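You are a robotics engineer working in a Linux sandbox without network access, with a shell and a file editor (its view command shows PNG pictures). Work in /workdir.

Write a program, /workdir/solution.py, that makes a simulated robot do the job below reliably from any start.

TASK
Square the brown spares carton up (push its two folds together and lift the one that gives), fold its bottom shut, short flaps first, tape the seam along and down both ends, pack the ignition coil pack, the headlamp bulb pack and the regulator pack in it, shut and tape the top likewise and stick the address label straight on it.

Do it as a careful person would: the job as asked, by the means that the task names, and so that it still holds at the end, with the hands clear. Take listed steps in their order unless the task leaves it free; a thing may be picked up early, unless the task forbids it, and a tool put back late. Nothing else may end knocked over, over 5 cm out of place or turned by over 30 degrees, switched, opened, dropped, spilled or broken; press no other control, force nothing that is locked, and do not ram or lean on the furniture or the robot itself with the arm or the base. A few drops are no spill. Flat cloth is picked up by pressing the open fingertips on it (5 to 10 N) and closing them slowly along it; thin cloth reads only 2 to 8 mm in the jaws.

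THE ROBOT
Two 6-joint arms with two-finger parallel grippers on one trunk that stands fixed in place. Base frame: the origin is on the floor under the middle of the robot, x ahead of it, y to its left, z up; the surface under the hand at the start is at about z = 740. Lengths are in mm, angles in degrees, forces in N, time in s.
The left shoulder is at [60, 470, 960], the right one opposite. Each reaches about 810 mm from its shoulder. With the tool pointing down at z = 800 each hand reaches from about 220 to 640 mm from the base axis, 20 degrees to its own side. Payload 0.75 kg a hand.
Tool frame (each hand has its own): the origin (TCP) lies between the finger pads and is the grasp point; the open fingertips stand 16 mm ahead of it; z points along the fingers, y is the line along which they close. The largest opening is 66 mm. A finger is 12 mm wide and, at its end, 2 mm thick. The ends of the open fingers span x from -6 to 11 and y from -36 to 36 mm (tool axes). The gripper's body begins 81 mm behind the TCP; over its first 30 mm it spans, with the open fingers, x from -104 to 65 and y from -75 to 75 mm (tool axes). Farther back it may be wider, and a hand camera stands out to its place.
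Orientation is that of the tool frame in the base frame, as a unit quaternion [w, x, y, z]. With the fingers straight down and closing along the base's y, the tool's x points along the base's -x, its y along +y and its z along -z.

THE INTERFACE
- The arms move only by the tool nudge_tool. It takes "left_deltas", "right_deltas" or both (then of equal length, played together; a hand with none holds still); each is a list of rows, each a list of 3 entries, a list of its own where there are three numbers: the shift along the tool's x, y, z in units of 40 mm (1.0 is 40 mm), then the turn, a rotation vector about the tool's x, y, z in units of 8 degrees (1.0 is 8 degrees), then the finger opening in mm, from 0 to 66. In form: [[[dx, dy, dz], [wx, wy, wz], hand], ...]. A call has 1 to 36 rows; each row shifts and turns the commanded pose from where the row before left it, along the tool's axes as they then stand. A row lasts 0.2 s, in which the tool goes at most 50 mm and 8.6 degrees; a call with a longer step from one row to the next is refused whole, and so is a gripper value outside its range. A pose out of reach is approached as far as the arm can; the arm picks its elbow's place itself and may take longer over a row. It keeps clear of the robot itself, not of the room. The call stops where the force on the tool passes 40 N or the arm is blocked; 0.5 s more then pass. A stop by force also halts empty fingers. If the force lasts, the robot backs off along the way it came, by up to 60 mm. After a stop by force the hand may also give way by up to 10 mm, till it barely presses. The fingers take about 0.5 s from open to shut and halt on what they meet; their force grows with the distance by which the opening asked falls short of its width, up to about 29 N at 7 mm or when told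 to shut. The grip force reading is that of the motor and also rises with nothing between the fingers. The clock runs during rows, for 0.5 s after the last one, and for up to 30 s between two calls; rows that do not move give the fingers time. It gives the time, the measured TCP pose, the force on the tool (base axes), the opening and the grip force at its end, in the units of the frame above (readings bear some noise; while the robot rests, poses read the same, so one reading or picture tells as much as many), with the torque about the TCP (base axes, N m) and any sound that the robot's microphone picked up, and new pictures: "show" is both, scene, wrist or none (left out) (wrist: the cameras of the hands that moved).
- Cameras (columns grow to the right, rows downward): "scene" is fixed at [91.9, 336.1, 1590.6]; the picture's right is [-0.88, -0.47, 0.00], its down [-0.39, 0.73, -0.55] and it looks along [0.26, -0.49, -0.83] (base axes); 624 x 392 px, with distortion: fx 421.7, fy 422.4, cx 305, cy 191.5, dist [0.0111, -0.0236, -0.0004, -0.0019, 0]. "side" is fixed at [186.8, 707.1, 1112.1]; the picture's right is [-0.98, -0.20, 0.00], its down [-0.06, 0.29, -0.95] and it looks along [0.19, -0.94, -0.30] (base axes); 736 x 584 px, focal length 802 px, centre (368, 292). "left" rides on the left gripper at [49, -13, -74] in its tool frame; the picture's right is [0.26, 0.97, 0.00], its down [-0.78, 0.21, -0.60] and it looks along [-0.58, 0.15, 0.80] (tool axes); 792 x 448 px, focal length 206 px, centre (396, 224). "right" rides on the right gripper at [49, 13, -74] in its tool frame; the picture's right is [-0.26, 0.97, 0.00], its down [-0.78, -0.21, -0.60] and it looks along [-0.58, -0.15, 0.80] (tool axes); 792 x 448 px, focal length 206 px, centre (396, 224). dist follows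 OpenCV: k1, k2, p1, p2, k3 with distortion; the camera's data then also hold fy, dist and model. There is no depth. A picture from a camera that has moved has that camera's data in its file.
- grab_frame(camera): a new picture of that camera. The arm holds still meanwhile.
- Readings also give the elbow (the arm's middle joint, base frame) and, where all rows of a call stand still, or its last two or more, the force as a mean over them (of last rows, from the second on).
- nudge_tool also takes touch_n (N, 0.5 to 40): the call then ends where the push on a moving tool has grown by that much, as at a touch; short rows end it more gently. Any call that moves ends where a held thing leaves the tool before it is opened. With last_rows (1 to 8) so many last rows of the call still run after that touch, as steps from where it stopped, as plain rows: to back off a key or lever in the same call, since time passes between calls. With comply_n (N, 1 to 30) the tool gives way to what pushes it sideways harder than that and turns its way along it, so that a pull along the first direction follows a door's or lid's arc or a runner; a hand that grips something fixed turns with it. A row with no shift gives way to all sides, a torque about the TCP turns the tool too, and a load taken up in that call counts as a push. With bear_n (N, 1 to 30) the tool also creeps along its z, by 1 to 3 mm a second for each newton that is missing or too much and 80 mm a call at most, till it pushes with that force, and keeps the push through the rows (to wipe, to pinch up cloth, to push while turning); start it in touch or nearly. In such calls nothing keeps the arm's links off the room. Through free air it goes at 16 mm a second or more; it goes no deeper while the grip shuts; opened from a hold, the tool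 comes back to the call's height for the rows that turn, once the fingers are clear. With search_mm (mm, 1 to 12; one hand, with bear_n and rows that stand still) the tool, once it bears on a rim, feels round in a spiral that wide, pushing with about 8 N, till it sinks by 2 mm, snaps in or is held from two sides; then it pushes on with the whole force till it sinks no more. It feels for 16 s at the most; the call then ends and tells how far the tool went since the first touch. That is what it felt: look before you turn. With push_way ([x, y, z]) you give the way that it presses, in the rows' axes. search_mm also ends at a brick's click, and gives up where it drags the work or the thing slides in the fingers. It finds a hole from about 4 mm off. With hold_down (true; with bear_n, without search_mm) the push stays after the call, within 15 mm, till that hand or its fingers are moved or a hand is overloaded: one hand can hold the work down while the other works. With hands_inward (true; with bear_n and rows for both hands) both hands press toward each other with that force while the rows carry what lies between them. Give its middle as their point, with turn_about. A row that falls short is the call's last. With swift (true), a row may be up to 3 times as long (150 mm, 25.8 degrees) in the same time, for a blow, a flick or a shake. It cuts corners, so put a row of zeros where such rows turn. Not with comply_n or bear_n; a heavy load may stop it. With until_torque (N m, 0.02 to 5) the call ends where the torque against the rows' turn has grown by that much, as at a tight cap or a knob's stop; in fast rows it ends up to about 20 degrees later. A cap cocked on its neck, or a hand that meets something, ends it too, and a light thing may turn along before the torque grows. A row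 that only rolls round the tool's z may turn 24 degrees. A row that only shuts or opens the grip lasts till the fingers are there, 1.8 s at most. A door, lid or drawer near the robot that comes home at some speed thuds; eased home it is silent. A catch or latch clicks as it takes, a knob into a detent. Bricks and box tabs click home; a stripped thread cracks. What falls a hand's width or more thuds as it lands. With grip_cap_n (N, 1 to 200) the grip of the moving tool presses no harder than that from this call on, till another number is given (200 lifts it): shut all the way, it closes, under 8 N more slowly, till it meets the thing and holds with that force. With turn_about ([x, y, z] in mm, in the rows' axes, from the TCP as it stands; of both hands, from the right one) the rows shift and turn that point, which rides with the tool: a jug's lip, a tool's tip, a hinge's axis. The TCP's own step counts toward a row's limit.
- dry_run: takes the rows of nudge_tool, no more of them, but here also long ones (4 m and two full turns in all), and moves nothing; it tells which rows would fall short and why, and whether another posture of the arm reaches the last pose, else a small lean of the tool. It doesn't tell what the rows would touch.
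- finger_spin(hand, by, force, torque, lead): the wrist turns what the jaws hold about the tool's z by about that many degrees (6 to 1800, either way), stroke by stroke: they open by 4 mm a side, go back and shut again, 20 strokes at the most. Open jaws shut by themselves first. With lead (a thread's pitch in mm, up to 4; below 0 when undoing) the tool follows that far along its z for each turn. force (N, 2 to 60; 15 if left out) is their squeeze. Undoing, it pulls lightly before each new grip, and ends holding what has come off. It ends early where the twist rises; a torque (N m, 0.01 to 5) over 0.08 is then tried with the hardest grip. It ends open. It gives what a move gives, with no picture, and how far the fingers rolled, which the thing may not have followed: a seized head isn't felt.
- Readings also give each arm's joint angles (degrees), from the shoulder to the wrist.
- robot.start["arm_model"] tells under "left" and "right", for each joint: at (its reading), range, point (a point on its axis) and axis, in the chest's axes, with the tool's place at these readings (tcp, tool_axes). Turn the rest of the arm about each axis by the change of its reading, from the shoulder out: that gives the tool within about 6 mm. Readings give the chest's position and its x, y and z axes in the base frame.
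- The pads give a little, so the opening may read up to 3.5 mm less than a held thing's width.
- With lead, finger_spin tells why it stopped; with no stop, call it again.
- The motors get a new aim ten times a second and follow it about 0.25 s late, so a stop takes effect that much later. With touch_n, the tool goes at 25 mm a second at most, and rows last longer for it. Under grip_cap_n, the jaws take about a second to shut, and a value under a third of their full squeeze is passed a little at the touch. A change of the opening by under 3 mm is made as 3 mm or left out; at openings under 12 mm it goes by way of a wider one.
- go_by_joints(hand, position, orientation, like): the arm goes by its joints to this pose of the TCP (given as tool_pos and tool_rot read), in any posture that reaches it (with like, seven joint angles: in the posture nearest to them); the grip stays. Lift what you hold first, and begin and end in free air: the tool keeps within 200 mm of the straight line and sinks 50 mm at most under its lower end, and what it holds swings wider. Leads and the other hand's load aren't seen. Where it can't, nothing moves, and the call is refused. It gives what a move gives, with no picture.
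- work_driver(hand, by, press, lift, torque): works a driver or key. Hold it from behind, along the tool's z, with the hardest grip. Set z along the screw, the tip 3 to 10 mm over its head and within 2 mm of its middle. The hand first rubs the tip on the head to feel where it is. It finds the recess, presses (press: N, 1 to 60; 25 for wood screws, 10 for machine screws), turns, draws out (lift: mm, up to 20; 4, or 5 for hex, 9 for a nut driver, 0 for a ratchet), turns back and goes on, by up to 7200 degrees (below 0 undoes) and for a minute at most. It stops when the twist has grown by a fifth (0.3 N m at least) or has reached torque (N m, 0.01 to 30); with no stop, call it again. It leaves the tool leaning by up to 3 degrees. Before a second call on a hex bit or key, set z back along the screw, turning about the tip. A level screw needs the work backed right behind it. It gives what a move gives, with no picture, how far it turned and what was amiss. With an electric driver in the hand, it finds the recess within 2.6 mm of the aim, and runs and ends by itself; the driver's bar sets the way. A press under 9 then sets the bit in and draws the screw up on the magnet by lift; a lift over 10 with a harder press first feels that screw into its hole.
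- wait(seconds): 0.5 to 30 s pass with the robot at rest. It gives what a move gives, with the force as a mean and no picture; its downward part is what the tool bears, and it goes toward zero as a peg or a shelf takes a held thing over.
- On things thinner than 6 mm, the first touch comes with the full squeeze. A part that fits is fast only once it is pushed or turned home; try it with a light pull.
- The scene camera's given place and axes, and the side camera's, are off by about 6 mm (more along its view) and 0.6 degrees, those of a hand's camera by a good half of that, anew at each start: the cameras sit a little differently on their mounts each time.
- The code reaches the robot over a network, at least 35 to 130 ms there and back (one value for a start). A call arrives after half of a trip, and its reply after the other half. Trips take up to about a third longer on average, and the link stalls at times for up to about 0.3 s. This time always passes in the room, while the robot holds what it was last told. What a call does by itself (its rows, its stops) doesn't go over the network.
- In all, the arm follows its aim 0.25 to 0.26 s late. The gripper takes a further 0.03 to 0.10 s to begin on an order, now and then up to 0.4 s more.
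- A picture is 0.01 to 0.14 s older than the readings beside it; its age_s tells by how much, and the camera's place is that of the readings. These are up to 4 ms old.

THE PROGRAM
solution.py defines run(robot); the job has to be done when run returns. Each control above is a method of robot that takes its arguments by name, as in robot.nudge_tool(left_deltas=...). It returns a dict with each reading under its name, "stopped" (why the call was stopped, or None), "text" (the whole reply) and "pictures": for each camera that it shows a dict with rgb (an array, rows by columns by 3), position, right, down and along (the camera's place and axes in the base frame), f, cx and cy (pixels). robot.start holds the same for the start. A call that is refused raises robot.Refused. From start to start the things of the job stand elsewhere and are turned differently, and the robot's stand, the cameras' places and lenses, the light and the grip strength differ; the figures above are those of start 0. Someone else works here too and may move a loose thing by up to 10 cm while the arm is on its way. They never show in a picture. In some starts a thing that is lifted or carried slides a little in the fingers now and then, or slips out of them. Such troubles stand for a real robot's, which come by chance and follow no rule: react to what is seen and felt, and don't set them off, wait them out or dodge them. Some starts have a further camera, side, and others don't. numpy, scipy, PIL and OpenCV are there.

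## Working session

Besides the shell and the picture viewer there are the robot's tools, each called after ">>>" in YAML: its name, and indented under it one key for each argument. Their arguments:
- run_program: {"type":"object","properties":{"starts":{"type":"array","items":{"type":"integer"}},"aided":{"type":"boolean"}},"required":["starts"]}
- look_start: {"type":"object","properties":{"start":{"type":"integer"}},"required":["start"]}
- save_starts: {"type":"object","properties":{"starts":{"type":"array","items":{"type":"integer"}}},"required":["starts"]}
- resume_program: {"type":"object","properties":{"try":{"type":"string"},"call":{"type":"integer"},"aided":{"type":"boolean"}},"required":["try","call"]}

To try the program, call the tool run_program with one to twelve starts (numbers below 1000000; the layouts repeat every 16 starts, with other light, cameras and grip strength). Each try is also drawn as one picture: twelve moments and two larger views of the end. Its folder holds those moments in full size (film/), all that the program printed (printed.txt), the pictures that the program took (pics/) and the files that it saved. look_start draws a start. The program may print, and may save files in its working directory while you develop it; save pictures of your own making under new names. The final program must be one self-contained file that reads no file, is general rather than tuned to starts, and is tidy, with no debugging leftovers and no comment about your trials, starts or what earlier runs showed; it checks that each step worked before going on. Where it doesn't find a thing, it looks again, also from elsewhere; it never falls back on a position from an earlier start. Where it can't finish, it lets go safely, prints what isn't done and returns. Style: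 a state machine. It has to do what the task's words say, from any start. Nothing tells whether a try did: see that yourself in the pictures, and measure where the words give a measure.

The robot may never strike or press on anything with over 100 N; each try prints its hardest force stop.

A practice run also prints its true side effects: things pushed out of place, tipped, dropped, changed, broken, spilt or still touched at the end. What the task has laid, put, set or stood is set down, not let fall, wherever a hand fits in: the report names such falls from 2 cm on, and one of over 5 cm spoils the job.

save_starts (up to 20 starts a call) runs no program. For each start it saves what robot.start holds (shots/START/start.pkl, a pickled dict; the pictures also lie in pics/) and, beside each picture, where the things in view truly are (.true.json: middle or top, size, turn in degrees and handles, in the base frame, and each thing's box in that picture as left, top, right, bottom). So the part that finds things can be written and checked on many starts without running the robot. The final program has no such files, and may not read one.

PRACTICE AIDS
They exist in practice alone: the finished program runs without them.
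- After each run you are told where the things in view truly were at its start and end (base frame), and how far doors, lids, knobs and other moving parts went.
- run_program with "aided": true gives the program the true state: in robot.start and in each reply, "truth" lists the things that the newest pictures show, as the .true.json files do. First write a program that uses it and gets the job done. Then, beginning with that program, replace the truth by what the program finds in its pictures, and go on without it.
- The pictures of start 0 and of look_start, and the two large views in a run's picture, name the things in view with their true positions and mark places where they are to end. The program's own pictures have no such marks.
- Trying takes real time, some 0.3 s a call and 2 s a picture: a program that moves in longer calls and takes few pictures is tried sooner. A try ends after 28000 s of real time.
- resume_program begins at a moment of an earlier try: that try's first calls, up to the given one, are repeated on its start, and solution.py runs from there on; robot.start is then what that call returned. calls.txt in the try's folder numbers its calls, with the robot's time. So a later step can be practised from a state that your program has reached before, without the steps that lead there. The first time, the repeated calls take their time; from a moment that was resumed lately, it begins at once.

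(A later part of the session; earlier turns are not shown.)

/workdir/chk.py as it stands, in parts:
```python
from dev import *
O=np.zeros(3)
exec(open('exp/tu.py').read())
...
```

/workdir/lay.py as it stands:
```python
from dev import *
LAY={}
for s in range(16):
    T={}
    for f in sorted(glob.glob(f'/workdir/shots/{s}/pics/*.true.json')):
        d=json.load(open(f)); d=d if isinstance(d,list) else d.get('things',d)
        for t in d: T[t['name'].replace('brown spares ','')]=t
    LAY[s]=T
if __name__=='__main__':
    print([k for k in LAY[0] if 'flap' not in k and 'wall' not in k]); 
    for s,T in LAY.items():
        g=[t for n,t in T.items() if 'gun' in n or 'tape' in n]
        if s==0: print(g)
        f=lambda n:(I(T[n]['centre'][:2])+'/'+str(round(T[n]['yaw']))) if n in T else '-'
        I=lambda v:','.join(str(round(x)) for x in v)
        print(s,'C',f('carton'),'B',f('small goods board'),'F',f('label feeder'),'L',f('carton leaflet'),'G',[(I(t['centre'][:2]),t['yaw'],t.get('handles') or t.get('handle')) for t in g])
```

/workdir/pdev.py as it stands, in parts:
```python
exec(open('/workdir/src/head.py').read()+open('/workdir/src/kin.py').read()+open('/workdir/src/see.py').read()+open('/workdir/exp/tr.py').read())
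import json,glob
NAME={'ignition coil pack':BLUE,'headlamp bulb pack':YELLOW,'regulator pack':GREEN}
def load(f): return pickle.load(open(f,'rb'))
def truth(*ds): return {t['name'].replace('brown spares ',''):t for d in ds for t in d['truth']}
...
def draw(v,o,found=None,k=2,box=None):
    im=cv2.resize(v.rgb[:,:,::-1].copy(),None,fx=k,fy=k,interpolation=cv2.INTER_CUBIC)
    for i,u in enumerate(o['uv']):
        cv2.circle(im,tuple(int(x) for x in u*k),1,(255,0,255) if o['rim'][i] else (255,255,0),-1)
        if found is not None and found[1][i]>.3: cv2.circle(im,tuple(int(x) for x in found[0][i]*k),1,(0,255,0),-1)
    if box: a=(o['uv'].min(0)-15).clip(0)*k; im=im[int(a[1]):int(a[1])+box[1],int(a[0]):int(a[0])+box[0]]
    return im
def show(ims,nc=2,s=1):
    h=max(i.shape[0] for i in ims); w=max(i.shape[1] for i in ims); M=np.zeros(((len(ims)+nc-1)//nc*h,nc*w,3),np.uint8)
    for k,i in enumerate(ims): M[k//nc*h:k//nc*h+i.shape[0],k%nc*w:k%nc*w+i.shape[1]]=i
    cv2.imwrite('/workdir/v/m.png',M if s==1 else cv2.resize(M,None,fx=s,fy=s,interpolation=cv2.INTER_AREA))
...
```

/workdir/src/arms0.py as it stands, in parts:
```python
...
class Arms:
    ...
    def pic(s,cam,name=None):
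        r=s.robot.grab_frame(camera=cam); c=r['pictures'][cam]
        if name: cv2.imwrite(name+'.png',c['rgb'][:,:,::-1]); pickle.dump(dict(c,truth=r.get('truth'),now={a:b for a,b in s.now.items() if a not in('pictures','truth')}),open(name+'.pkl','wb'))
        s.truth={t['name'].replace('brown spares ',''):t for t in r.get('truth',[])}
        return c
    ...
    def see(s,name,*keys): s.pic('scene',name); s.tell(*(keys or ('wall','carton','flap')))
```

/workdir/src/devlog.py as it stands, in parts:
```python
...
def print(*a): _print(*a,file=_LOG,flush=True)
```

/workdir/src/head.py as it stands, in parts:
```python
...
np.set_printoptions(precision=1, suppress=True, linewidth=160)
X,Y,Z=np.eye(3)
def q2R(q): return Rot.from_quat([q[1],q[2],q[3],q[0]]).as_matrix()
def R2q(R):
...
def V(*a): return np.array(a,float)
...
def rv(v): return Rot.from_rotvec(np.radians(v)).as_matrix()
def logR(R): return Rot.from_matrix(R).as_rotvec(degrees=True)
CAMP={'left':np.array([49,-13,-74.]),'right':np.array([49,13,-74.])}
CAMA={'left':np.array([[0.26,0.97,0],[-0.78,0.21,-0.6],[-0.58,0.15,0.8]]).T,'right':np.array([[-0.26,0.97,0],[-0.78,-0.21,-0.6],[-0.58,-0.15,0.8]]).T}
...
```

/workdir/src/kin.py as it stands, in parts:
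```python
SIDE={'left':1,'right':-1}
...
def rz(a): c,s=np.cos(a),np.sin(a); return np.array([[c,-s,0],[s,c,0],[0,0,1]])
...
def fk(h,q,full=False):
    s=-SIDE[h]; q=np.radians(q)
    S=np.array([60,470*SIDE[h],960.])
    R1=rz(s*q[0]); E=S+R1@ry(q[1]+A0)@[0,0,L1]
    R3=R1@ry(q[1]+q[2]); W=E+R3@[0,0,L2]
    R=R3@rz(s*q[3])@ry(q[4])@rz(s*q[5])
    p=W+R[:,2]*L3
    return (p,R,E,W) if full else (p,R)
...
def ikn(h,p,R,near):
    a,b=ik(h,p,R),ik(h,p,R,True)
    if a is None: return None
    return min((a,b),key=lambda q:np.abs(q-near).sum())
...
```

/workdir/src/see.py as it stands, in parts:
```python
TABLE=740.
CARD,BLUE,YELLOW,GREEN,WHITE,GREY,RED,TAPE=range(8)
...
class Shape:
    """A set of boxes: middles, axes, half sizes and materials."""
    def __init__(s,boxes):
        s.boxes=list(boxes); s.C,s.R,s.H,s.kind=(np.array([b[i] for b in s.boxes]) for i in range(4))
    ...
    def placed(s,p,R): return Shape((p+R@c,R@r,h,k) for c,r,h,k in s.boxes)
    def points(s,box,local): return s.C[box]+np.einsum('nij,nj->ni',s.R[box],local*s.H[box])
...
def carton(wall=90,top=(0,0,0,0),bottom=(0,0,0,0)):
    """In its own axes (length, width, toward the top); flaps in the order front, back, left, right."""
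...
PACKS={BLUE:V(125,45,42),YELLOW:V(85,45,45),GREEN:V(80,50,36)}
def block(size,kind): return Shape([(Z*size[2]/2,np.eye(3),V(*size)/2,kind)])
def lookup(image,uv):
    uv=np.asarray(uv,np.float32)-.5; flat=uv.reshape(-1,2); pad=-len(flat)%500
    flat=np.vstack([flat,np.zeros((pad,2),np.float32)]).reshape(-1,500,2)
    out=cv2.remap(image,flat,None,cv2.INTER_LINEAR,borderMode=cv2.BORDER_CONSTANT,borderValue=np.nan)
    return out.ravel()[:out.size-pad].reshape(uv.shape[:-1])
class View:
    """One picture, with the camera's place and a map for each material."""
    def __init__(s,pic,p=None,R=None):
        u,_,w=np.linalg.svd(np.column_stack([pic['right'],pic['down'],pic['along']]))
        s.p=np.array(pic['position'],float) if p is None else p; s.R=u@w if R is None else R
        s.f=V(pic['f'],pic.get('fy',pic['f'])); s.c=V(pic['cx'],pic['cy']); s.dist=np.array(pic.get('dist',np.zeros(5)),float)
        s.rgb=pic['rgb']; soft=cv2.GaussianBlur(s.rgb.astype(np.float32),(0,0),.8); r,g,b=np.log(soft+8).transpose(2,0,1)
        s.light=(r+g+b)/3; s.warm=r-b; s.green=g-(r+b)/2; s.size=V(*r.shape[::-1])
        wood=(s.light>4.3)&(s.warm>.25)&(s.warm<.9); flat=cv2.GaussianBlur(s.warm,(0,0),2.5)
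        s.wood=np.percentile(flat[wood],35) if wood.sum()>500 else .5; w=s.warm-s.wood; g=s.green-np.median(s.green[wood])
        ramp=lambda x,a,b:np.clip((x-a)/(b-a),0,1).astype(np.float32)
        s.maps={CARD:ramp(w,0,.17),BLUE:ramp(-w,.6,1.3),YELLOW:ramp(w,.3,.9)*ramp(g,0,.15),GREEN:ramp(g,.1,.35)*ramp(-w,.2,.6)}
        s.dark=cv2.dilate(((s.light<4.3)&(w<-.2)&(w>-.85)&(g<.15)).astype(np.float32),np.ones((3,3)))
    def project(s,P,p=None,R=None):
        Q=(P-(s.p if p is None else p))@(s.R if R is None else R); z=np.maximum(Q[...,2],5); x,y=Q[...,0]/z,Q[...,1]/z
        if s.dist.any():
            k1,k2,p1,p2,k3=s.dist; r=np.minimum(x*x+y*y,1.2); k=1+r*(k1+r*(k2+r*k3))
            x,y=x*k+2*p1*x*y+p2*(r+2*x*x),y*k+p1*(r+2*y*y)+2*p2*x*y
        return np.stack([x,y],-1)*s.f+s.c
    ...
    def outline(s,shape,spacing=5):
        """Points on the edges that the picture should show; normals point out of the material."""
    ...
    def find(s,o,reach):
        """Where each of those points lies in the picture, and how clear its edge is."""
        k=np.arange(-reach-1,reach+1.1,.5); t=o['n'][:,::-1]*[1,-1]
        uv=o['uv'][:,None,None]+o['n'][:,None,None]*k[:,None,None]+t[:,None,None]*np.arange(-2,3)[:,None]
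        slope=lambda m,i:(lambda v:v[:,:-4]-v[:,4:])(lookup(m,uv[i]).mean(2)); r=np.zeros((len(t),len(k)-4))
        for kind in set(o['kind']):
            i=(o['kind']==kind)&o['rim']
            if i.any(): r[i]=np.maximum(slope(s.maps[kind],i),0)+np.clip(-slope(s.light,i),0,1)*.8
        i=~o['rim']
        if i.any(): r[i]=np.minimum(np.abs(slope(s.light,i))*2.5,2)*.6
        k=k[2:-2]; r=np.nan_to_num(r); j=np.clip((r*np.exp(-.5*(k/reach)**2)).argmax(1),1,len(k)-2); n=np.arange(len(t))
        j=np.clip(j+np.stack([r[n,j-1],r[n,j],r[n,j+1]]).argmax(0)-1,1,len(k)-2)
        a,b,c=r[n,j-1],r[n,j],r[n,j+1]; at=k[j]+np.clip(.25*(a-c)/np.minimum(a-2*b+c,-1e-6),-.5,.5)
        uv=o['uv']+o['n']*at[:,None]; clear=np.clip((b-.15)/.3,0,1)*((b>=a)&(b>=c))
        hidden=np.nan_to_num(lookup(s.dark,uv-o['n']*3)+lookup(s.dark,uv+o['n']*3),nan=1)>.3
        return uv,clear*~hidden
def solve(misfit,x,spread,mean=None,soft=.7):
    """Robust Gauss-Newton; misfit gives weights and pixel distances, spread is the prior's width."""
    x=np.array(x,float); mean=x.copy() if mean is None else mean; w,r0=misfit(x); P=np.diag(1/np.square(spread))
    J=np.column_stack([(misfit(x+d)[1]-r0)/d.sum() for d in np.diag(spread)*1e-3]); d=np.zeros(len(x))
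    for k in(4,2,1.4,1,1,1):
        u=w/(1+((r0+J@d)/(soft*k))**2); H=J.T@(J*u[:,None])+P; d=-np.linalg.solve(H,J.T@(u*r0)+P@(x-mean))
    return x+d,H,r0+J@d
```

```bash
cd /workdir && python3 - <<'E'
s=open('src/see.py').read()
s=s.replace("GREEN:ramp(g,.1,.35)*ramp(-w,.2,.6)}","GREEN:ramp(g,.1,.35)*ramp(-w,.2,.6),\n                RED:ramp(-g,.1,.5)*ramp(w,.1,.4),TAPE:ramp(w,.2,.7)*ramp(-g,-.45,-.3),WHITE:ramp(-w,.08,.22)*ramp(s.light-np.median(s.light[wood]),-.35,.05)}")
s=s.replace("def lookup(","""def disc(at,radius,half,kind,n=8):
    return Shape((V(*at),rz(np.pi*i/n),V(radius,radius*np.tan(np.pi/2/n),half),kind) for i in range(n))
ROLLER=V(107,-63,0); HANDLE=V(-124,-25,0)
GUN=(disc((0,0,0),54.7,24,TAPE)+disc((0,0,2),37.5,23,RED)+disc(ROLLER,12.2,24,TAPE,4)
     +Shape([(HANDLE,np.eye(3),V(60,11,15),RED),(V(72.7,-21.8,0),rz(np.radians(-63.1)),V(52,.4,24),TAPE)]))
LABEL=block((114,76,.4),WHITE)
def lookup(""",1)
s+='''def measure(view,shape,reach):
    o=view.outline(shape)
    if o is not None and len(o['uv']): o['at'],o['clear']=view.find(o,reach); return o
def offsets(view,o,shape,*camera): return ((view.project(shape.points(o['box'],o['local']),*camera)-o['at'])*o['n']).sum(1)
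def fit(views,make,x,spread,reaches=(6,4,3),mean=None):
    """Settle a model's parameters on the edges; gives them, their uncertainty and the share of edges that agree."""
    mean=np.array(x if mean is None else mean,float)
    for reach in reaches:
        shape=make(x); found=[(v,o) for v in views if (o:=measure(v,shape,reach))]
        if not found: return x,V(*spread),0.
        w=np.concatenate([o['clear'] for v,o in found])
        x,H,r=solve(lambda x:(w*.5,(lambda m:np.concatenate([offsets(v,o,m) for v,o in found]))(make(x))),x,V(*spread),mean,max(.7,reach/4))
    return x,np.sqrt(np.diag(np.linalg.inv(H))),(w*(np.abs(r)<1.6)).sum()/max(sum(o['open'].sum() for v,o in found),len(w)*.4)
def contrast(view,shape,o,uv,margin):
    """How much more of the material lies just inside the outline than just outside, for each set of pixels."""
    total=0
    for kind in set(o['kind'][o['rim']]):
        i=o['rim']&(o['kind']==kind); m=view.blurred(kind,margin/2); n=o['n'][i]*margin
        total=total+np.nan_to_num(lookup(m,uv[:,i]-n)-lookup(m,uv[:,i]+n)).sum(1)
    return total+np.zeros(len(uv))
def search(view,make,x,span,step,swing,turn_step):
    """Try places and turns around x (whose first entries are x, y and yaw) and give the best."""
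    g=np.arange(-(span//step),span//step+1)*step; shifts=np.stack(np.meshgrid(g,g,[0.]),-1).reshape(-1,3); best=(-1e9,x)
    for yaw in np.arange(-(swing//turn_step),swing//turn_step+1)*turn_step:
        y=np.array(x,float); y[2]+=yaw; shape=make(y); o=view.outline(shape,7)
        if o is None or not o['rim'].any(): continue
        P=shape.points(o['box'],o['local']); margin=np.clip(step*view.f[0]/np.linalg.norm(P.mean(0)-view.p),2.5,8)
        score=contrast(view,shape,o,view.project(P+shifts[:,None]),round(margin))/len(P)**.5; i=score.argmax(); y[:2]+=shifts[i,:2]
        if score[i]>best[0]: best=(score[i],y)
    return best[1]
def upright(shape,z): return lambda x:shape.placed(V(x[0],x[1],z),rz(np.radians(x[2])))
FLAT=carton(2).placed(V(0,0,6.1),np.column_stack([X,Z,-Y]))
THINGS={'flat':upright(FLAT,TABLE),'gun':upright(GUN,TABLE+29),'label':upright(LABEL,TABLE+75),**{k:upright(block(v,k),TABLE+9) for k,v in PACKS.items()}}
def patch(view,kind,size,z,area):
    """Middles of the places on the level z where a patch of that size best shows the material."""
    xs,ys=np.arange(area[0],area[1],3.),np.arange(area[2],area[3],3.); P=np.stack(np.meshgrid(xs,ys,[z]),-1)[:,:,0]
    m=np.nan_to_num(lookup(view.maps[kind],view.project(P))); m=cv2.GaussianBlur(m,(0,0),size/9)-cv2.GaussianBlur(m,(0,0),size/3)
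    return P[np.unravel_index(m.argmax(),m.shape)]
def spot(view,name,near=None):
    """Find a thing that lies on the table: x, y, yaw and the share of its edges that agree."""
    make=THINGS[name]; area=(230,720,-760,420) if near is None else (near[0]-150,near[0]+150,near[1]-150,near[1]+150)
    if name=='flat':
        x=search(view,make,V(*patch(view,CARD,250,TABLE+8,(300,600,-450,50))[:2],-90),120,12,45,5); x=search(view,make,x,16,4,5,2.5)
    elif name=='gun':
        x=search(view,make,V(*patch(view,RED,70,TABLE+54,area)[:2],0),150,10,60,6); x=search(view,make,x,12,4,6,3)
    elif name=='label':
        x=search(view,make,V(*patch(view,WHITE,90,TABLE+75,(420,680,20,320))[:2],0),36,4,60,5)
    else:
        x=search(view,make,V(*patch(view,name,60,TABLE+40,(250,560,-200,400) if near is None else area)[:2],0),32,4,90,7.5)
    x,_,share=fit([view],make,x,(8,8,6),(5,3,3)); return x,share
'''
s=s.replace("        return uv,clear*~hidden","        o['open']=~hidden; return uv,clear*~hidden")
s=s.replace("    def project(s,","""        s.blurs={}
    def blurred(s,kind,sigma):
        if (kind,sigma) not in s.blurs: s.blurs[kind,sigma]=cv2.GaussianBlur(s.maps[kind],(0,0),sigma)
        return s.blurs[kind,sigma]
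    def project(s,""",1)
open('src/see.py','w').write(s)
E
cat > t9.py <<'E'
from pdev import *
from lay import LAY
import sys
def tru(T,name):
    if name=='flat': t=T['carton']; u=rz(np.radians(t['yaw']))@X; return V(*(V(*t['centre'])+75*u)[:2],t['yaw'])
    if name=='gun': t=T['red tape gun']; return V(*(V(*t['centre'])+rz(np.radians(t['yaw']))@V(30.6,8,0))[:2],t['yaw'])
    if name=='label': t=T['address label']; return V(*t['centre'][:2],t['yaw']+90)
    t=T[[n for n,k in NAME.items() if k==name][0]]; return V(*t['centre'][:2],t['yaw']+(90 if t['size'][0]<t['size'][1] else 0))
if __name__=='__main__':
  ims=[]
  for s in range(16):
    v=View(load(f'shots/{s}/start.pkl')['pictures']['scene']); row=[]; S=None; t0=time.time()
    for name in THINGS:
        x,sh=spot(v,name); m=THINGS[name](x); S=m if S is None else S+m
        try: e=x-tru(LAY[s],name); e[2]=(e[2]+90)%180-90; row.append(f'{name}:{e[0]:.0f},{e[1]:.0f},{e[2]:.0f}({sh:.2f})')
        except KeyError: row.append(f'{name}:[{x[0]:.0f},{x[1]:.0f},{x[2]:.0f}]({sh:.2f})')
    print(s,*row,round(time.time()-t0,1)); ims.append(draw(v,v.outline(S,3),None,1))
  show(ims,4,.64)
E
python3 t9.py
```

```text
0 flat:-8,20,-0(0.74) gun:[447,-494,11](0.90) label:-92,4,37(0.19) 1:-10,17,1(0.34) 2:-5,16,1(0.77) 3:-4,17,-1(0.40) 1.0
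1 flat:-1,-0,0(0.72) gun:[525,-483,22](0.66) label:1,4,1(0.80) 1:-5,8,1(0.96) 2:-5,6,0(0.97) 3:-5,6,1(0.66) 1.0
2 flat:-20,17,-1(0.74) gun:[483,-485,14](0.83) label:-12,13,-1(0.89) 1:52,-133,88(0.18) 2:-14,15,-1(0.75) 3:-15,14,-6(0.50) 1.2
3 flat:5,-10,0(0.84) gun:[470,-551,7](0.68) label:2,-6,-0(0.85) 1:5,-7,-0(0.61) 2:3,-7,-1(0.76) 3:1,-7,0(0.60) 1.0
4 flat:11,-14,0(0.85) gun:[463,-451,15](0.81) label:12,1,-10(0.54) 1:3,-13,0(0.35) 2:-24,-32,58(0.17) 3:-8,-17,75(0.17) 0.9
5 flat:16,-9,1(0.75) gun:[506,-463,19](0.69) label:14,-2,0(0.48) 1:12,-4,1(0.98) 2:11,-5,0(0.77) 3:30,-6,0(0.55) 1.1
6 flat:-7,5,0(0.90) gun:[480,-496,32](0.87) label:-6,4,-0(0.98) 1:-9,5,-1(0.65) 2:-6,4,-0(0.72) 3:-7,4,-6(0.50) 1.1
7 flat:8,-152,-0(0.31) gun:[490,-409,33](0.43) label:1,8,-1(0.98) 1:9,5,1(0.67) 2:6,9,1(0.59) 3:7,7,0(0.51) 1.1
8 flat:5,0,-1(0.88) gun:[468,-521,16](0.80) label:9,-0,0(1.00) 1:61,-10,-1(0.44) 2:7,-1,-2(0.72) 3:5,-1,-4(0.49) 1.0
9 flat:-7,-13,0(0.90) gun:0,-19,-5(0.77) label:-7,-8,1(1.00) 1:-4,-8,-0(0.62) 2:-6,-8,-1(0.90) 3:-7,-8,1(0.59) 1.0
10 flat:-12,-193,0(0.23) gun:[517,-557,12](0.71) label:-1,2,-1(0.68) 1:-0,1,1(0.74) 2:-3,0,-0(0.74) 3:13,5,-1(0.36) 1.1
11 flat:3,-5,0(0.96) gun:[440,-584,17](0.76) label:3,-5,1(1.00) 1:-1,-5,-3(0.55) 2:4,-5,-1(0.74) 3:2,-6,-7(0.52) 1.0
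12 flat:-2,-22,-0(0.56) gun:[517,-621,-21](0.76) label:-13,-5,1(1.00) 1:1,-11,2(0.47) 2:-6,3,-2(0.75) 3:-13,-8,1(0.49) 1.2
13 flat:-5,11,0(0.69) gun:[483,-531,2](0.90) label:1,11,-0(0.83) 1:8,10,1(0.92) 2:-4,10,-0(0.74) 3:23,3,1(0.87) 0.9
14 flat:-6,-12,-0(0.84) gun:[498,-487,-31](0.16) label:0,-12,1(0.95) 1:-7,-7,-2(0.72) 2:-4,-8,0(0.87) 3:-6,-7,1(0.62) 0.8
15 flat:-3,9,0(0.79) gun:[479,-446,-7](0.66) label:-3,5,-1(1.00) 1:0,5,-1(0.60) 2:-1,7,-2(0.91) 3:-1,7,-2(0.88) 1.0
```

View /workdir/v/m.png

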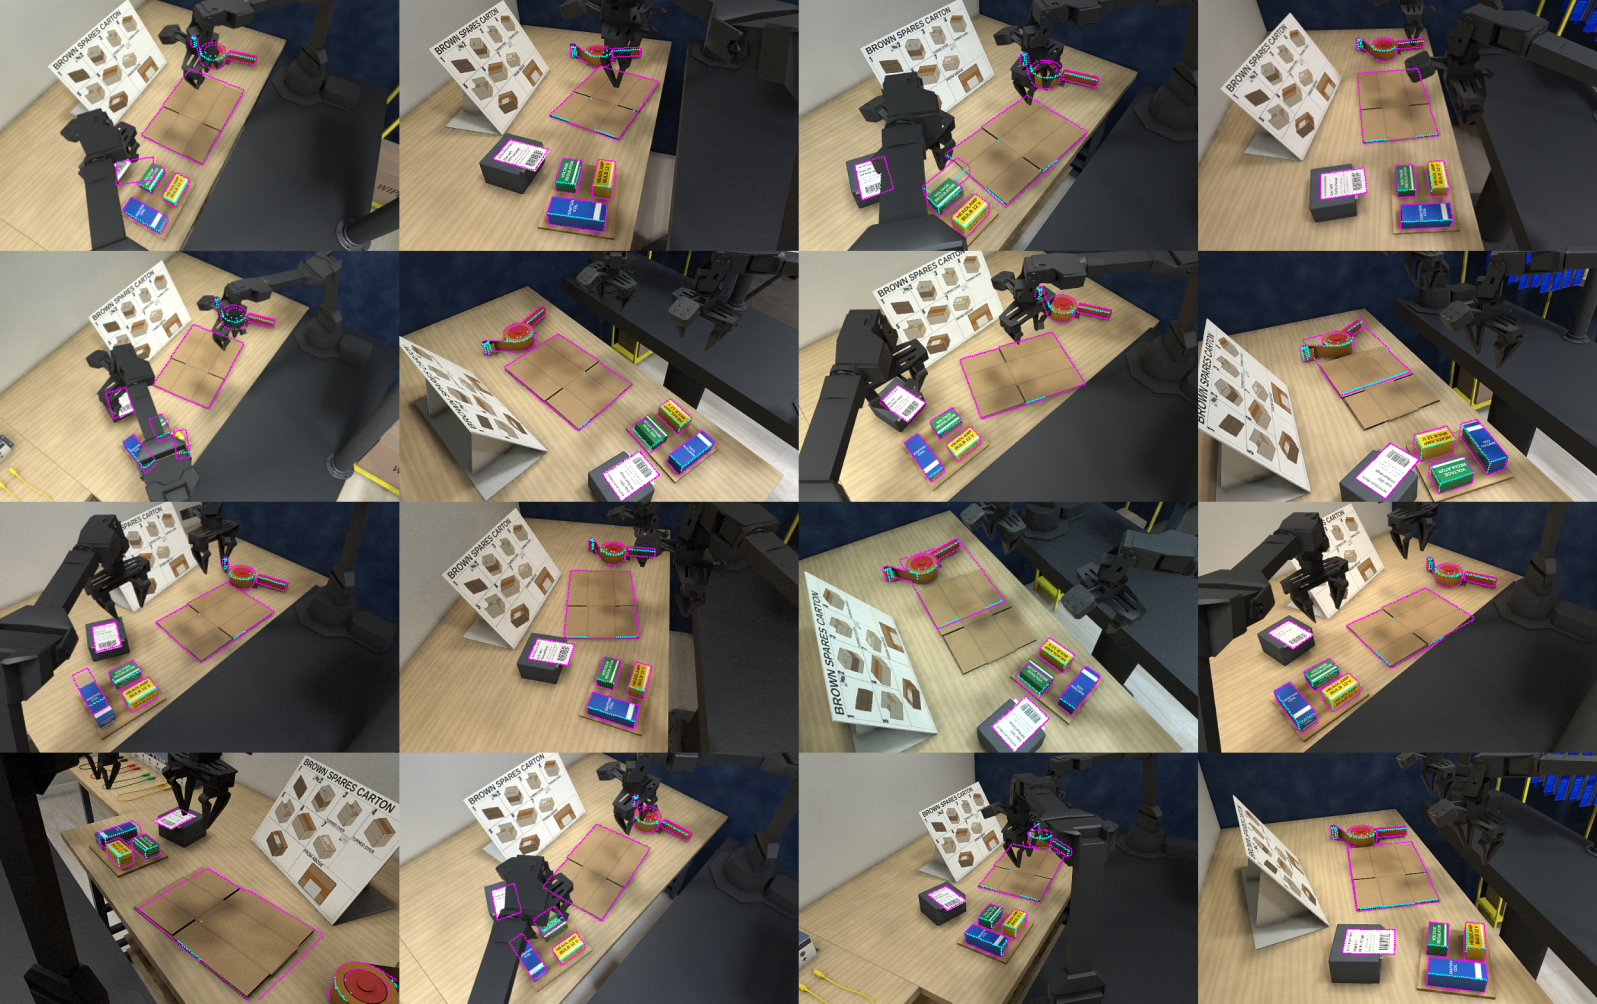

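```bash
cd /workdir && python3 - <<'E'
s=open('src/see.py').read()
a=s.index("        wood=(s.light>4.3)"); b=s.index("        s.dark=")
s=s[:a]+'''        P=np.stack(np.meshgrid(np.arange(270,640,6.),np.arange(-640,380,6.),[TABLE]),-1).reshape(-1,3); uv=s.project(P)
        light,warm,green=(lookup(m,uv) for m in(s.light,cv2.GaussianBlur(s.warm,(0,0),2),s.green))
        lit=light>np.nanpercentile(light,80)-.6; mid=np.percentile(warm[lit],60); lit&=(warm>mid-.2)&(warm<mid+.1)
        s.wood=np.percentile(warm[lit],35) if wood is None else wood; w=s.warm-s.wood; g=s.green-np.median(green[lit])
        ramp=lambda x,a,b:np.clip((x-a)/(b-a),0,1).astype(np.float32); plain=ramp(-w,.08,.3)
        s.pure={CARD:ramp(w,.03,.12)*ramp(-w,-.45,-.3),BLUE:ramp(-w,.8,1.3),YELLOW:ramp(w,.3,.9)*ramp(g,.1,.3),GREEN:ramp(g,.15,.35)*ramp(-w,.2,.5),
                RED:ramp(-g,.1,.5)*ramp(w,.1,.4),TAPE:ramp(w,.2,.7)*ramp(-g,-.45,-.3),WHITE:ramp(-w,.08,.22)*ramp(s.light-np.median(light[lit]),-.35,.05)}
        s.maps={**s.pure,CARD:ramp(w,-.03,.2)*1.3*(1-.7*ramp(w,.5,.75))}
        for k in PACKS: s.maps[k]=np.maximum(s.pure[k],plain*np.clip(cv2.GaussianBlur(s.pure[k],(0,0),5)*6,0,.9))
'''+s[b:]
s=s.replace("def __init__(s,pic,p=None,R=None):","def __init__(s,pic,p=None,R=None,wood=None):")
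s=s.replace("lookup(view.maps[kind],view.project(P))","lookup(view.pure[kind],view.project(P))")
s=s.replace("(w>-.85)&(g<.15)","(w>-.75)&(g<.15)")
open('src/see.py','w').write(s)
E
python3 t9.py
```

```text
0 flat:-8,20,-0(0.74) gun:[447,-494,11](0.87) label:-91,5,36(0.17) 1:-5,16,1(0.77) 2:-5,16,1(0.59) 3:-3,18,0(0.51) 0.9
1 flat:-1,-1,0(0.76) gun:[525,-483,22](0.66) label:2,4,1(0.76) 1:-6,8,0(0.67) 2:-5,5,0(0.97) 3:-1,5,3(0.82) 0.9
2 flat:-20,17,-1(0.75) gun:[483,-485,14](0.83) label:-12,13,-1(0.89) 1:23,-143,-35(0.02) 2:-15,15,-1(0.73) 3:-11,14,-1(0.69) 1.1
3 flat:5,-10,-0(0.83) gun:[470,-551,7](0.69) label:2,-6,-0(0.68) 1:3,-8,0(0.99) 2:2,-7,-1(0.65) 3:3,-7,-1(0.88) 0.9
4 flat:11,-14,0(0.84) gun:[463,-451,15](0.81) label:12,1,-10(0.54) 1:8,-12,0(0.68) 2:-23,-34,58(0.11) 3:11,-12,-1(0.31) 0.8
5 flat:16,-9,0(0.74) gun:[506,-463,19](0.69) label:14,-2,1(0.48) 1:11,-3,0(0.91) 2:10,-5,0(0.77) 3:12,-5,0(0.98) 1.0
6 flat:-7,5,0(0.89) gun:[481,-496,32](0.87) label:-6,4,-0(0.96) 1:-5,5,1(0.77) 2:-7,4,0(0.74) 3:-3,4,-0(0.82) 1.0
7 flat:3,16,0(0.65) gun:[490,-409,33](0.42) label:1,8,-1(0.98) 1:6,8,-0(0.89) 2:6,9,1(0.57) 3:5,7,0(0.71) 1.1
8 flat:5,0,-1(0.91) gun:[468,-521,16](0.81) label:9,-0,-0(1.00) 1:12,-2,1(0.75) 2:6,-0,-1(0.74) 3:8,-0,-1(0.79) 1.0
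9 flat:-7,-13,0(0.88) gun:0,-19,-4(0.79) label:-7,-8,1(0.96) 1:-6,-8,-1(1.00) 2:-5,-8,-1(0.80) 3:-5,-9,2(0.88) 1.0
10 flat:-1,-3,0(0.85) gun:[517,-557,12](0.72) label:-1,1,-1(0.81) 1:-2,1,-1(0.72) 2:9,4,-1(0.38) 3:-2,0,-0(0.92) 1.1
11 flat:3,-5,0(0.95) gun:[441,-584,17](0.77) label:3,-5,0(1.00) 1:9,-7,-1(0.68) 2:3,-5,-2(0.72) 3:6,-6,-3(0.67) 1.0
12 flat:-2,-22,-0(0.56) gun:[517,-621,-21](0.76) label:-13,-5,1(1.00) 1:-9,-5,1(0.78) 2:-26,-14,-90(0.40) 3:-11,-8,-1(0.53) 1.3
13 flat:-6,11,0(0.75) gun:[483,-531,2](0.90) label:1,11,-0(0.83) 1:-3,9,-2(0.69) 2:-4,11,-1(0.73) 3:6,8,-1(0.90) 1.0
14 flat:-7,-13,-0(0.84) gun:[498,-487,-31](0.16) label:1,-12,1(0.95) 1:-3,-7,-1(0.79) 2:-4,-8,1(0.83) 3:-5,-8,1(0.79) 0.9
15 flat:-3,9,0(0.80) gun:[478,-446,-7](0.66) label:-3,5,-1(1.00) 1:-1,4,-0(0.99) 2:-1,8,-2(0.87) 3:-1,7,-1(0.84) 1.0
```

```bash
cd /workdir && python3 - <<'E'
s=open('src/see.py').read()
s=s.replace("plain*np.clip(cv2","np.maximum(plain,ramp(w,.3,.6))*np.clip(cv2")
s+='''def nearest_turn(M): u,_,w=np.linalg.svd(M); return u@w
TIP_CORNERS=np.array([[8,-33.7,16],[8,33.7,16]])
class Rig:
    """What is known of the cameras' mounts and the joints' zeros: the scene camera, then for each arm six joints and its camera."""
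    SPREAD=np.r_[[7]*3,[.6]*3,np.tile([1,1,1,3,1.5,2,3.5,2.5,4.5,.35,.35,.35],2)]
    def __init__(s): s.fix=np.zeros(30); s.wood={}
    def zeros(s,hand,fix=None): return (s.fix if fix is None else fix)[6 if hand=='left' else 18:][:12]
    def mount(s,hand,fix=None):
        a=s.zeros(hand,fix); return CAMP[hand]+a[6:9],nearest_turn(CAMA[hand])@rv(a[9:])
    def camera(s,name,base,fix=None):
        if name=='scene': a=s.fix if fix is None else fix; return base[0]+a[:3],base[1]@rv(a[3:6])
        p,R=fk(name,base+s.zeros(name,fix)[:6]); c,C=s.mount(name,fix); return p+R@c,R@C
    def view(s,name,pic,joints=None):
        base=joints if name!='scene' else (V(*pic['position']),nearest_turn(np.column_stack([pic['right'],pic['down'],pic['along']])))
        v=View(pic,*s.camera(name,base),s.wood.get(name)); v.name,v.base=name,base; return v
    def fingertips(s,hand,views):
        """The two fingertips' corners in a hand's pictures: the fingers alone are dark in all of them."""
        bright=np.max([v.rgb.mean(2).astype(np.float32) for v in views],0); out=[]
        for side,guess in zip((-1,1),views[0].project(TIP_CORNERS,*s.mount(hand))):
            x,y=(guess-32).astype(int); w=cv2.resize(bright[y:y+64,x:x+64],None,fx=4,fy=4,interpolation=cv2.INTER_CUBIC)
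            part=cv2.connectedComponents((w<np.mean(np.percentile(w,(8,80)))).astype(np.uint8))[1]; root=part[150:,0 if side<0 else -1]
            if not root.any(): return None
            xy=np.argwhere(part==np.bincount(root[root>0]).argmax())[:,::-1]; k=xy@V(-side*.7,-1)
            out.append((xy[k>k.max()-1.5].mean(0)+.5)/4+[x,y])
        return np.array(out)
    def aim(s,view,shape):
        """Turn one hand picture's camera onto the things; true if enough of their edges agree."""
        o=view.outline(shape,8)
        if o is None or o['rim'].sum()<15: return False
        g=np.arange(-9,9.1,1.2); turns=np.stack(np.meshgrid(g,g,g),-1).reshape(-1,3); p,R=view.p,view.R
        Q=(shape.points(o['box'],o['local'])-p)@R@Rot.from_rotvec(turns,degrees=True).as_matrix()
        x=np.r_[0,0,0,turns[contrast(view,shape,o,view.project(Q,O,np.eye(3)),5).argmax()]]
        for reach in(11,8,5,3):
            view.p,view.R=p+x[:3],R@rv(x[3:]); o=measure(view,shape,reach)
            if o is None: return False
            x,_,r=solve(lambda x:(o['clear'],offsets(view,o,shape,p+x[:3],R@rv(x[3:]))),x,V(10,10,10,4,4,4),np.zeros(6),max(.7,reach/4))
        view.p,view.R=p+x[:3],R@rv(x[3:]); return (o['clear']*(np.abs(r)<1.6)).sum()>max(25,.4*o['open'].sum())
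    def calibrate(s,views,places):
        """Fit cameras, joint zeros and the things' places to all pictures at once."""
        names=list(places); tips={}
        def shape(x): return sum((THINGS[n](x[30+3*i:]) for i,n in enumerate(names[1:],1)),THINGS[names[0]](x[30:]))
        x=np.r_[s.fix,np.ravel([places[n] for n in names])]; mean=np.r_[np.zeros(30),x[30:]]; spread=np.r_[s.SPREAD,np.tile([25,25,5],len(names))]
        for hand in SIDE:
            own=[v for v in views if v.name==hand]
            if own and (t:=s.fingertips(hand,own)) is not None: tips[hand]=(own[0],t)
        used=[v for v in views if v.name=='scene' or s.aim(v,shape(x))]
        for turn,reach in enumerate((3,6,4,3,3)):
            found=[(v,o) for v in used if (o:=measure(v,shape(x),reach))]
            w=np.concatenate([o['clear']*(.5 if v.name=='scene' else .2) for v,o in found]+[np.ones(4)]*len(tips))
            def misfit(x):
                m=shape(x)
                return w,np.concatenate([offsets(v,o,m,*s.camera(v.name,v.base,x)) for v,o in found]+[(v.project(TIP_CORNERS,*s.mount(h,x))-t).ravel() for h,(v,t) in tips.items()])
            for soft in((8,2) if turn==0 else(max(.8,reach/4),)): x,H,r=solve(misfit,x,spread,mean,soft)
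            s.fix=x[:30]; used=views
            for v in views: v.p,v.R=s.camera(v.name,v.base)
        shares=[]
        for v,o in found: shares.append((v.name,(o['clear']*(np.abs(r[:len(o['uv'])])<1.6)).sum()/max(o['open'].sum(),30))); r=r[len(o['uv']):]
        s.H=H; s.left=r
        return {n:x[30+3*i:33+3*i] for i,n in enumerate(names)},shares
'''
open('src/see.py','w').write(s)
h=open('src/head.py').read()
if 'O=np.zeros' not in h: open('src/head.py','w').write(h.replace("X,Y,Z=np.eye(3)\n","X,Y,Z=np.eye(3); O=np.zeros(3)\n"))
E
cat > t10.py <<'E'
from t9 import *
def qread(d,h): return ikn(h,np.array(d['now'][h+'_tool_pos']),q2R(d['now'][h+'_tool_rot']),np.delete(d['now'][h+'_joint angles'],2))
def gauge(pl,T):
    a=np.array([pl[n][:2] for n in pl if n!='gun']); b=np.array([tru(T,n)[:2] for n in pl if n!='gun']); A,B=a-a.mean(0),b-b.mean(0)
    th=np.arctan2((A[:,0]*B[:,1]-A[:,1]*B[:,0]).sum(),(A*B).sum()); R=rz(th); t=np.r_[b.mean(0),0]-R@np.r_[a.mean(0),0]; return R,t
if __name__=='__main__':
  for s in(0,5,10):
    T=truth(load(f'runs/060_start{s}/s1.pkl')); ref=None
    for idx in (range(15),(0,2,4,6,14),(1,3,5,7,14),(8,9,10,11,12)):
        rig=Rig(); t0=time.time(); V0=[rig.view('scene',load(f'runs/060_start{s}/s1.pkl'))]; pl={n:spot(V0[0],n)[0] for n in THINGS}; Q={h:[] for h in SIDE}
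        for h in SIDE:
            for i in range(15):
                d=load(f'runs/060_start{s}/{h}{i}.pkl'); Q[h].append(qread(d,h))
                if i in idx: V0.append(rig.view(h,d,qread(d,h)))
        pl,sh=rig.calibrate(V0,pl); R,t=gauge(pl,T); tcp=np.array([R@fk(h,q+rig.zeros(h)[:6])[0]+t for h in SIDE for q in Q[h][:14]])
        if ref is None:
            ref=tcp; print(s,'fix',rig.fix[:6],rig.fix[6:18],rig.fix[18:]); print('  shares',[round(float(x),1) for n,x in sh],'tips',rig.left); print('  wood',[round(float(v.wood),2) for v in V0])
            print('  err',{n:(np.r_[(R@np.r_[x[:2],0]+t)[:2],x[2]+np.degrees(np.arctan2(R[1,0],R[0,0]))]-tru(T,n)).round(1).tolist() for n,x in pl.items()},'gauge',t,logR(R))
            raw=np.array([fk(h,q)[0] for h in SIDE for q in Q[h][:14]]); print('  raw rms',np.sqrt(((raw-ref)**2).reshape(2,14,3).mean(1)).tolist())
        else: print('  ',idx,'rms',np.sqrt(((tcp-ref)**2).reshape(2,14,3).mean(1)).round(1).tolist(),round(time.time()-t0,1))
E
python3 t10.py
```

```text
0 fix [ 1.9 -1.5  3.7  1.   0.4 -0.2] [-0.6  0.1 -0.2  1.6  0.7 -0.3  6.2 -0.3 -2.7  0.2  0.2  0.1] [ 1.6  0.3  0.1 -4.1 -0.9 -2.2  2.5 -2.  -5.7  0.2 -0.2 -0.2]
  shares [0.8, 0.7, 0.7, 0.7, 0.6, 0.7, 0.7, 0.7, 0.7, 0.8, 0.8, 0.7, 0.6, 0.7, 0.8, 0.9, 0.6, 0.3, 0.6, 0.6, 0.3, 0.7, 0.7, 0.4, 0.6, 0.3, 0.6, 0.6, 0.6, 0.6, 0.6] tips [-1.5  1.6  1.2  1.  -3.  -2.1 -3.1 -1. ]
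  wood [0.35, 0.44, 0.45, 0.43, 0.46, 0.42, 0.45, 0.46, 0.45, 0.44, 0.44, 0.44, 0.43, 0.45, 0.44, 0.42, 0.44, 0.46, 0.43, 0.41, 0.42, 0.44, 0.41, 0.44, 0.41, 0.51, 0.43, 0.43, 0.44, 0.44, 0.44]
  err {'flat': [-0.1, 0.1, 0.1], 'gun': [7.7, 3.5, -0.1], 'label': [-0.5, 0.1, -0.3], 1: [0.3, -0.1, 0.1], 2: [0.5, -0.2, 180.2], 3: [-0.2, 0.1, -0.0]} gauge [0.6 2.7 0. ] [ 0.   0.  -0.2]
  raw rms [[2.4414230900242067, 3.612219696004039, 2.193368671081277], [3.1146146139599624, 2.8696590617464235, 6.804549649797687]]
   (0, 2, 4, 6, 14) rms [[0.7, 0.2, 1.4], [1.4, 1.3, 0.3]] 8.5
   (1, 3, 5, 7, 14) rms [[2.0, 2.2, 2.5], [0.3, 1.1, 0.4]] 9.6
   (8, 9, 10, 11, 12) rms [[0.7, 0.8, 0.3], [0.8, 2.2, 0.4]] 9.6
5 fix [-12.5  -4.1 -14.7   0.3   0.4   0.5] [ 0.7  0.4 -0.3 -0.6 -1.6  2.3 -1.7  2.6  4.8 -0.   0.2 -0.1] [-0.   0.6 -0.6 -1.4  1.2 -0.5 -3.9 -1.3  6.9  0.2 -0.1 -0.1]
  shares [0.8, 0.6, 0.6, 0.6, 0.6, 0.6, 0.6, 0.5, 0.6, 0.6, 0.6, 0.7, 0.6, 0.5, 0.7, 0.9, 0.5, 0.5, 0.8, 0.9, 0.4, 0.6, 0.8, 0.5, 0.8, 0.7, 0.8, 0.7, 0.7, 0.6, 0.7] tips [-0.1  1.1  0.3  0.2 -0.   0.1  1.3 -0.1]
  wood [0.33, 0.3, 0.34, 0.3, 0.32, 0.3, 0.33, 0.32, 0.33, 0.3, 0.33, 0.34, 0.29, 0.32, 0.31, 0.28, 0.47, 0.51, 0.4, 0.43, 0.49, 0.42, 0.41, 0.46, 0.42, 0.44, 0.4, 0.43, 0.43, 0.44, 0.45]
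  err {'flat': [-0.0, 0.2, 0.1], 'gun': [5.8, 1.4, 0.7], 'label': [-0.4, 0.1, 0.1], 1: [0.2, -0.2, -0.1], 2: [0.5, 0.2, 180.2], 3: [-0.3, -0.2, 180.0]} gauge [-1.1 -0.2  0. ] [0.  0.  0.4]
  raw rms [[3.215420818139177, 4.980812666618108, 1.5998153106506576], [0.9401440172036265, 1.0281270058756289, 3.427157833464401]]
   (0, 2, 4, 6, 14) rms [[0.3, 0.2, 0.5], [0.5, 2.2, 0.1]] 9.9
   (1, 3, 5, 7, 14) rms [[0.7, 1.8, 0.6], [0.5, 1.1, 1.6]] 9.8
   (8, 9, 10, 11, 12) rms [[3.1, 0.6, 0.8], [0.2, 2.3, 0.8]] 9.5
10 fix [ 0.2 -5.7 -7.5  0.  -0.1  0.3] [-0.7 -0.5  0.3  3.2 -1.7 -1.1 -2.   1.5  1.4 -0.   0.1  0.1] [ 1.9  0.7 -0.7 -6.1  0.1 -1.   3.1  1.1 -4.9  0.2  0.   0.1]
  shares [0.8, 0.7, 0.6, 0.7, 0.7, 0.8, 0.6, 0.7, 0.6, 0.8, 0.8, 0.6, 0.6, 0.8, 0.8, 0.9, 0.4, 0.4, 0.7, 0.7, 0.5, 0.6, 0.6, 0.4, 0.7, 0.5, 0.7, 0.7, 0.6, 0.5, 0.6] tips [-1.2  1.7  1.5  2.2 -0.3 -0.5 -0.3  0.2]
  wood [0.25, 0.34, 0.36, 0.34, 0.36, 0.31, 0.39, 0.36, 0.37, 0.34, 0.41, 0.4, 0.32, 0.35, 0.35, 0.32, 0.32, 0.37, 0.24, 0.26, 0.35, 0.31, 0.27, 0.31, 0.27, 0.28, 0.25, 0.29, 0.28, 0.29, 0.31]
  err {'flat': [0.3, -0.7, 0.2], 'gun': [8.8, 1.8, -0.8], 'label': [-0.3, 0.1, -0.5], 1: [0.4, 0.6, -0.6], 2: [-0.0, 0.4, -0.7], 3: [-0.3, -0.4, -0.8]} gauge [-3.1  2.3  0. ] [0.  0.  0.3]
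  raw rms [[3.494089927166745, 1.9891390781830232, 6.678842525508666], [4.396903835662094, 3.933005710892394, 7.556661519236779]]
   (0, 2, 4, 6, 14) rms [[0.6, 1.2, 1.6], [0.7, 1.3, 0.2]] 9.3
   (1, 3, 5, 7, 14) rms [[0.7, 2.5, 2.0], [0.2, 0.5, 0.8]] 9.9
   (8, 9, 10, 11, 12) rms [[1.2, 0.6, 1.1], [0.6, 1.8, 1.2]] 9.6
```

```bash
cd /workdir
cat > t11.py <<'E'
from t10 import *
ims=[]
for s in(0,5,10):
    T=truth(load(f'runs/060_start{s}/s1.pkl')); rig=Rig(); V0=[rig.view('scene',load(f'runs/060_start{s}/s1.pkl'))]; pl={n:spot(V0[0],n)[0] for n in THINGS}
    for h in SIDE:
        for i in range(15): d=load(f'runs/060_start{s}/{h}{i}.pkl'); V0.append(rig.view(h,d,qread(d,h)))
    pl,sh=rig.calibrate(V0,pl); pickle.dump((rig.fix,pl),open(f'fix{s}.pkl','wb')); R,t=gauge(pl,T); g=T['red tape gun']; hd=R.T@(V(*g['handles'][0])-t); ce=R.T@(V(*g['centre'])-t)
    def make(x):
        r=V(x[8],x[9],0); a=np.arctan2(r[1],r[0])+np.arccos((x[10]+12)/np.linalg.norm(r)); n=V(np.cos(a),np.sin(a),0); p0,p1=n*x[10],r-12*n
        return (disc((0,0,0),x[10],x[12],TAPE)+disc((0,0,x[12]-22),x[11],23,RED)+disc(r,12.2,24,TAPE,4)+Shape([(V(x[3],x[4],0),np.eye(3),x[5:8],RED),((p0+p1)/2,rz(a+np.pi/2),V(np.linalg.norm(p1-p0)/2,.4,24),TAPE)])).placed(V(x[0],x[1],769),rz(np.radians(x[2])))
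    x=np.r_[pl['gun'][:2],g['yaw'],-128,-25,60,11,15,107,-63,54.7,37.5,24]
    x,sd,share=fit(V0,make,x,[8,8,.3,8,5,5,3,3,6,6,3,3,2],(6,5,4,3,3)); G=rz(np.radians(x[2]))
    print(s,x[3:],round(share,2),'truth handle',G.T@(hd-[x[0],x[1],769]),'centre',G.T@(ce-[x[0],x[1],769]))
    v=V0[30]; ims.append(draw(v,v.outline(make(x),3),None,3,(530,600)))
show(ims,3)
E
python3 t11.py
```

```text
0 [-123.4  -26.8   62.7   10.    14.   101.   -56.2   52.5   35.    23.9] 0.68 truth handle [-130.3  -27.9    0. ] centre [-36.9 -10.9   0. ]
5 [-123.8  -26.2   63.3    9.6   14.   100.8  -56.9   53.3   36.8   23.6] 0.71 truth handle [-131.1  -25.5    0. ] centre [-37.1  -8.8   0. ]
10 [-124.5  -26.4   64.2    9.4   14.   100.8  -56.3   52.4   35.1   23.5] 0.73 truth handle [-130.5  -26.5    0. ] centre [-37.4  -9.6   0. ]
```

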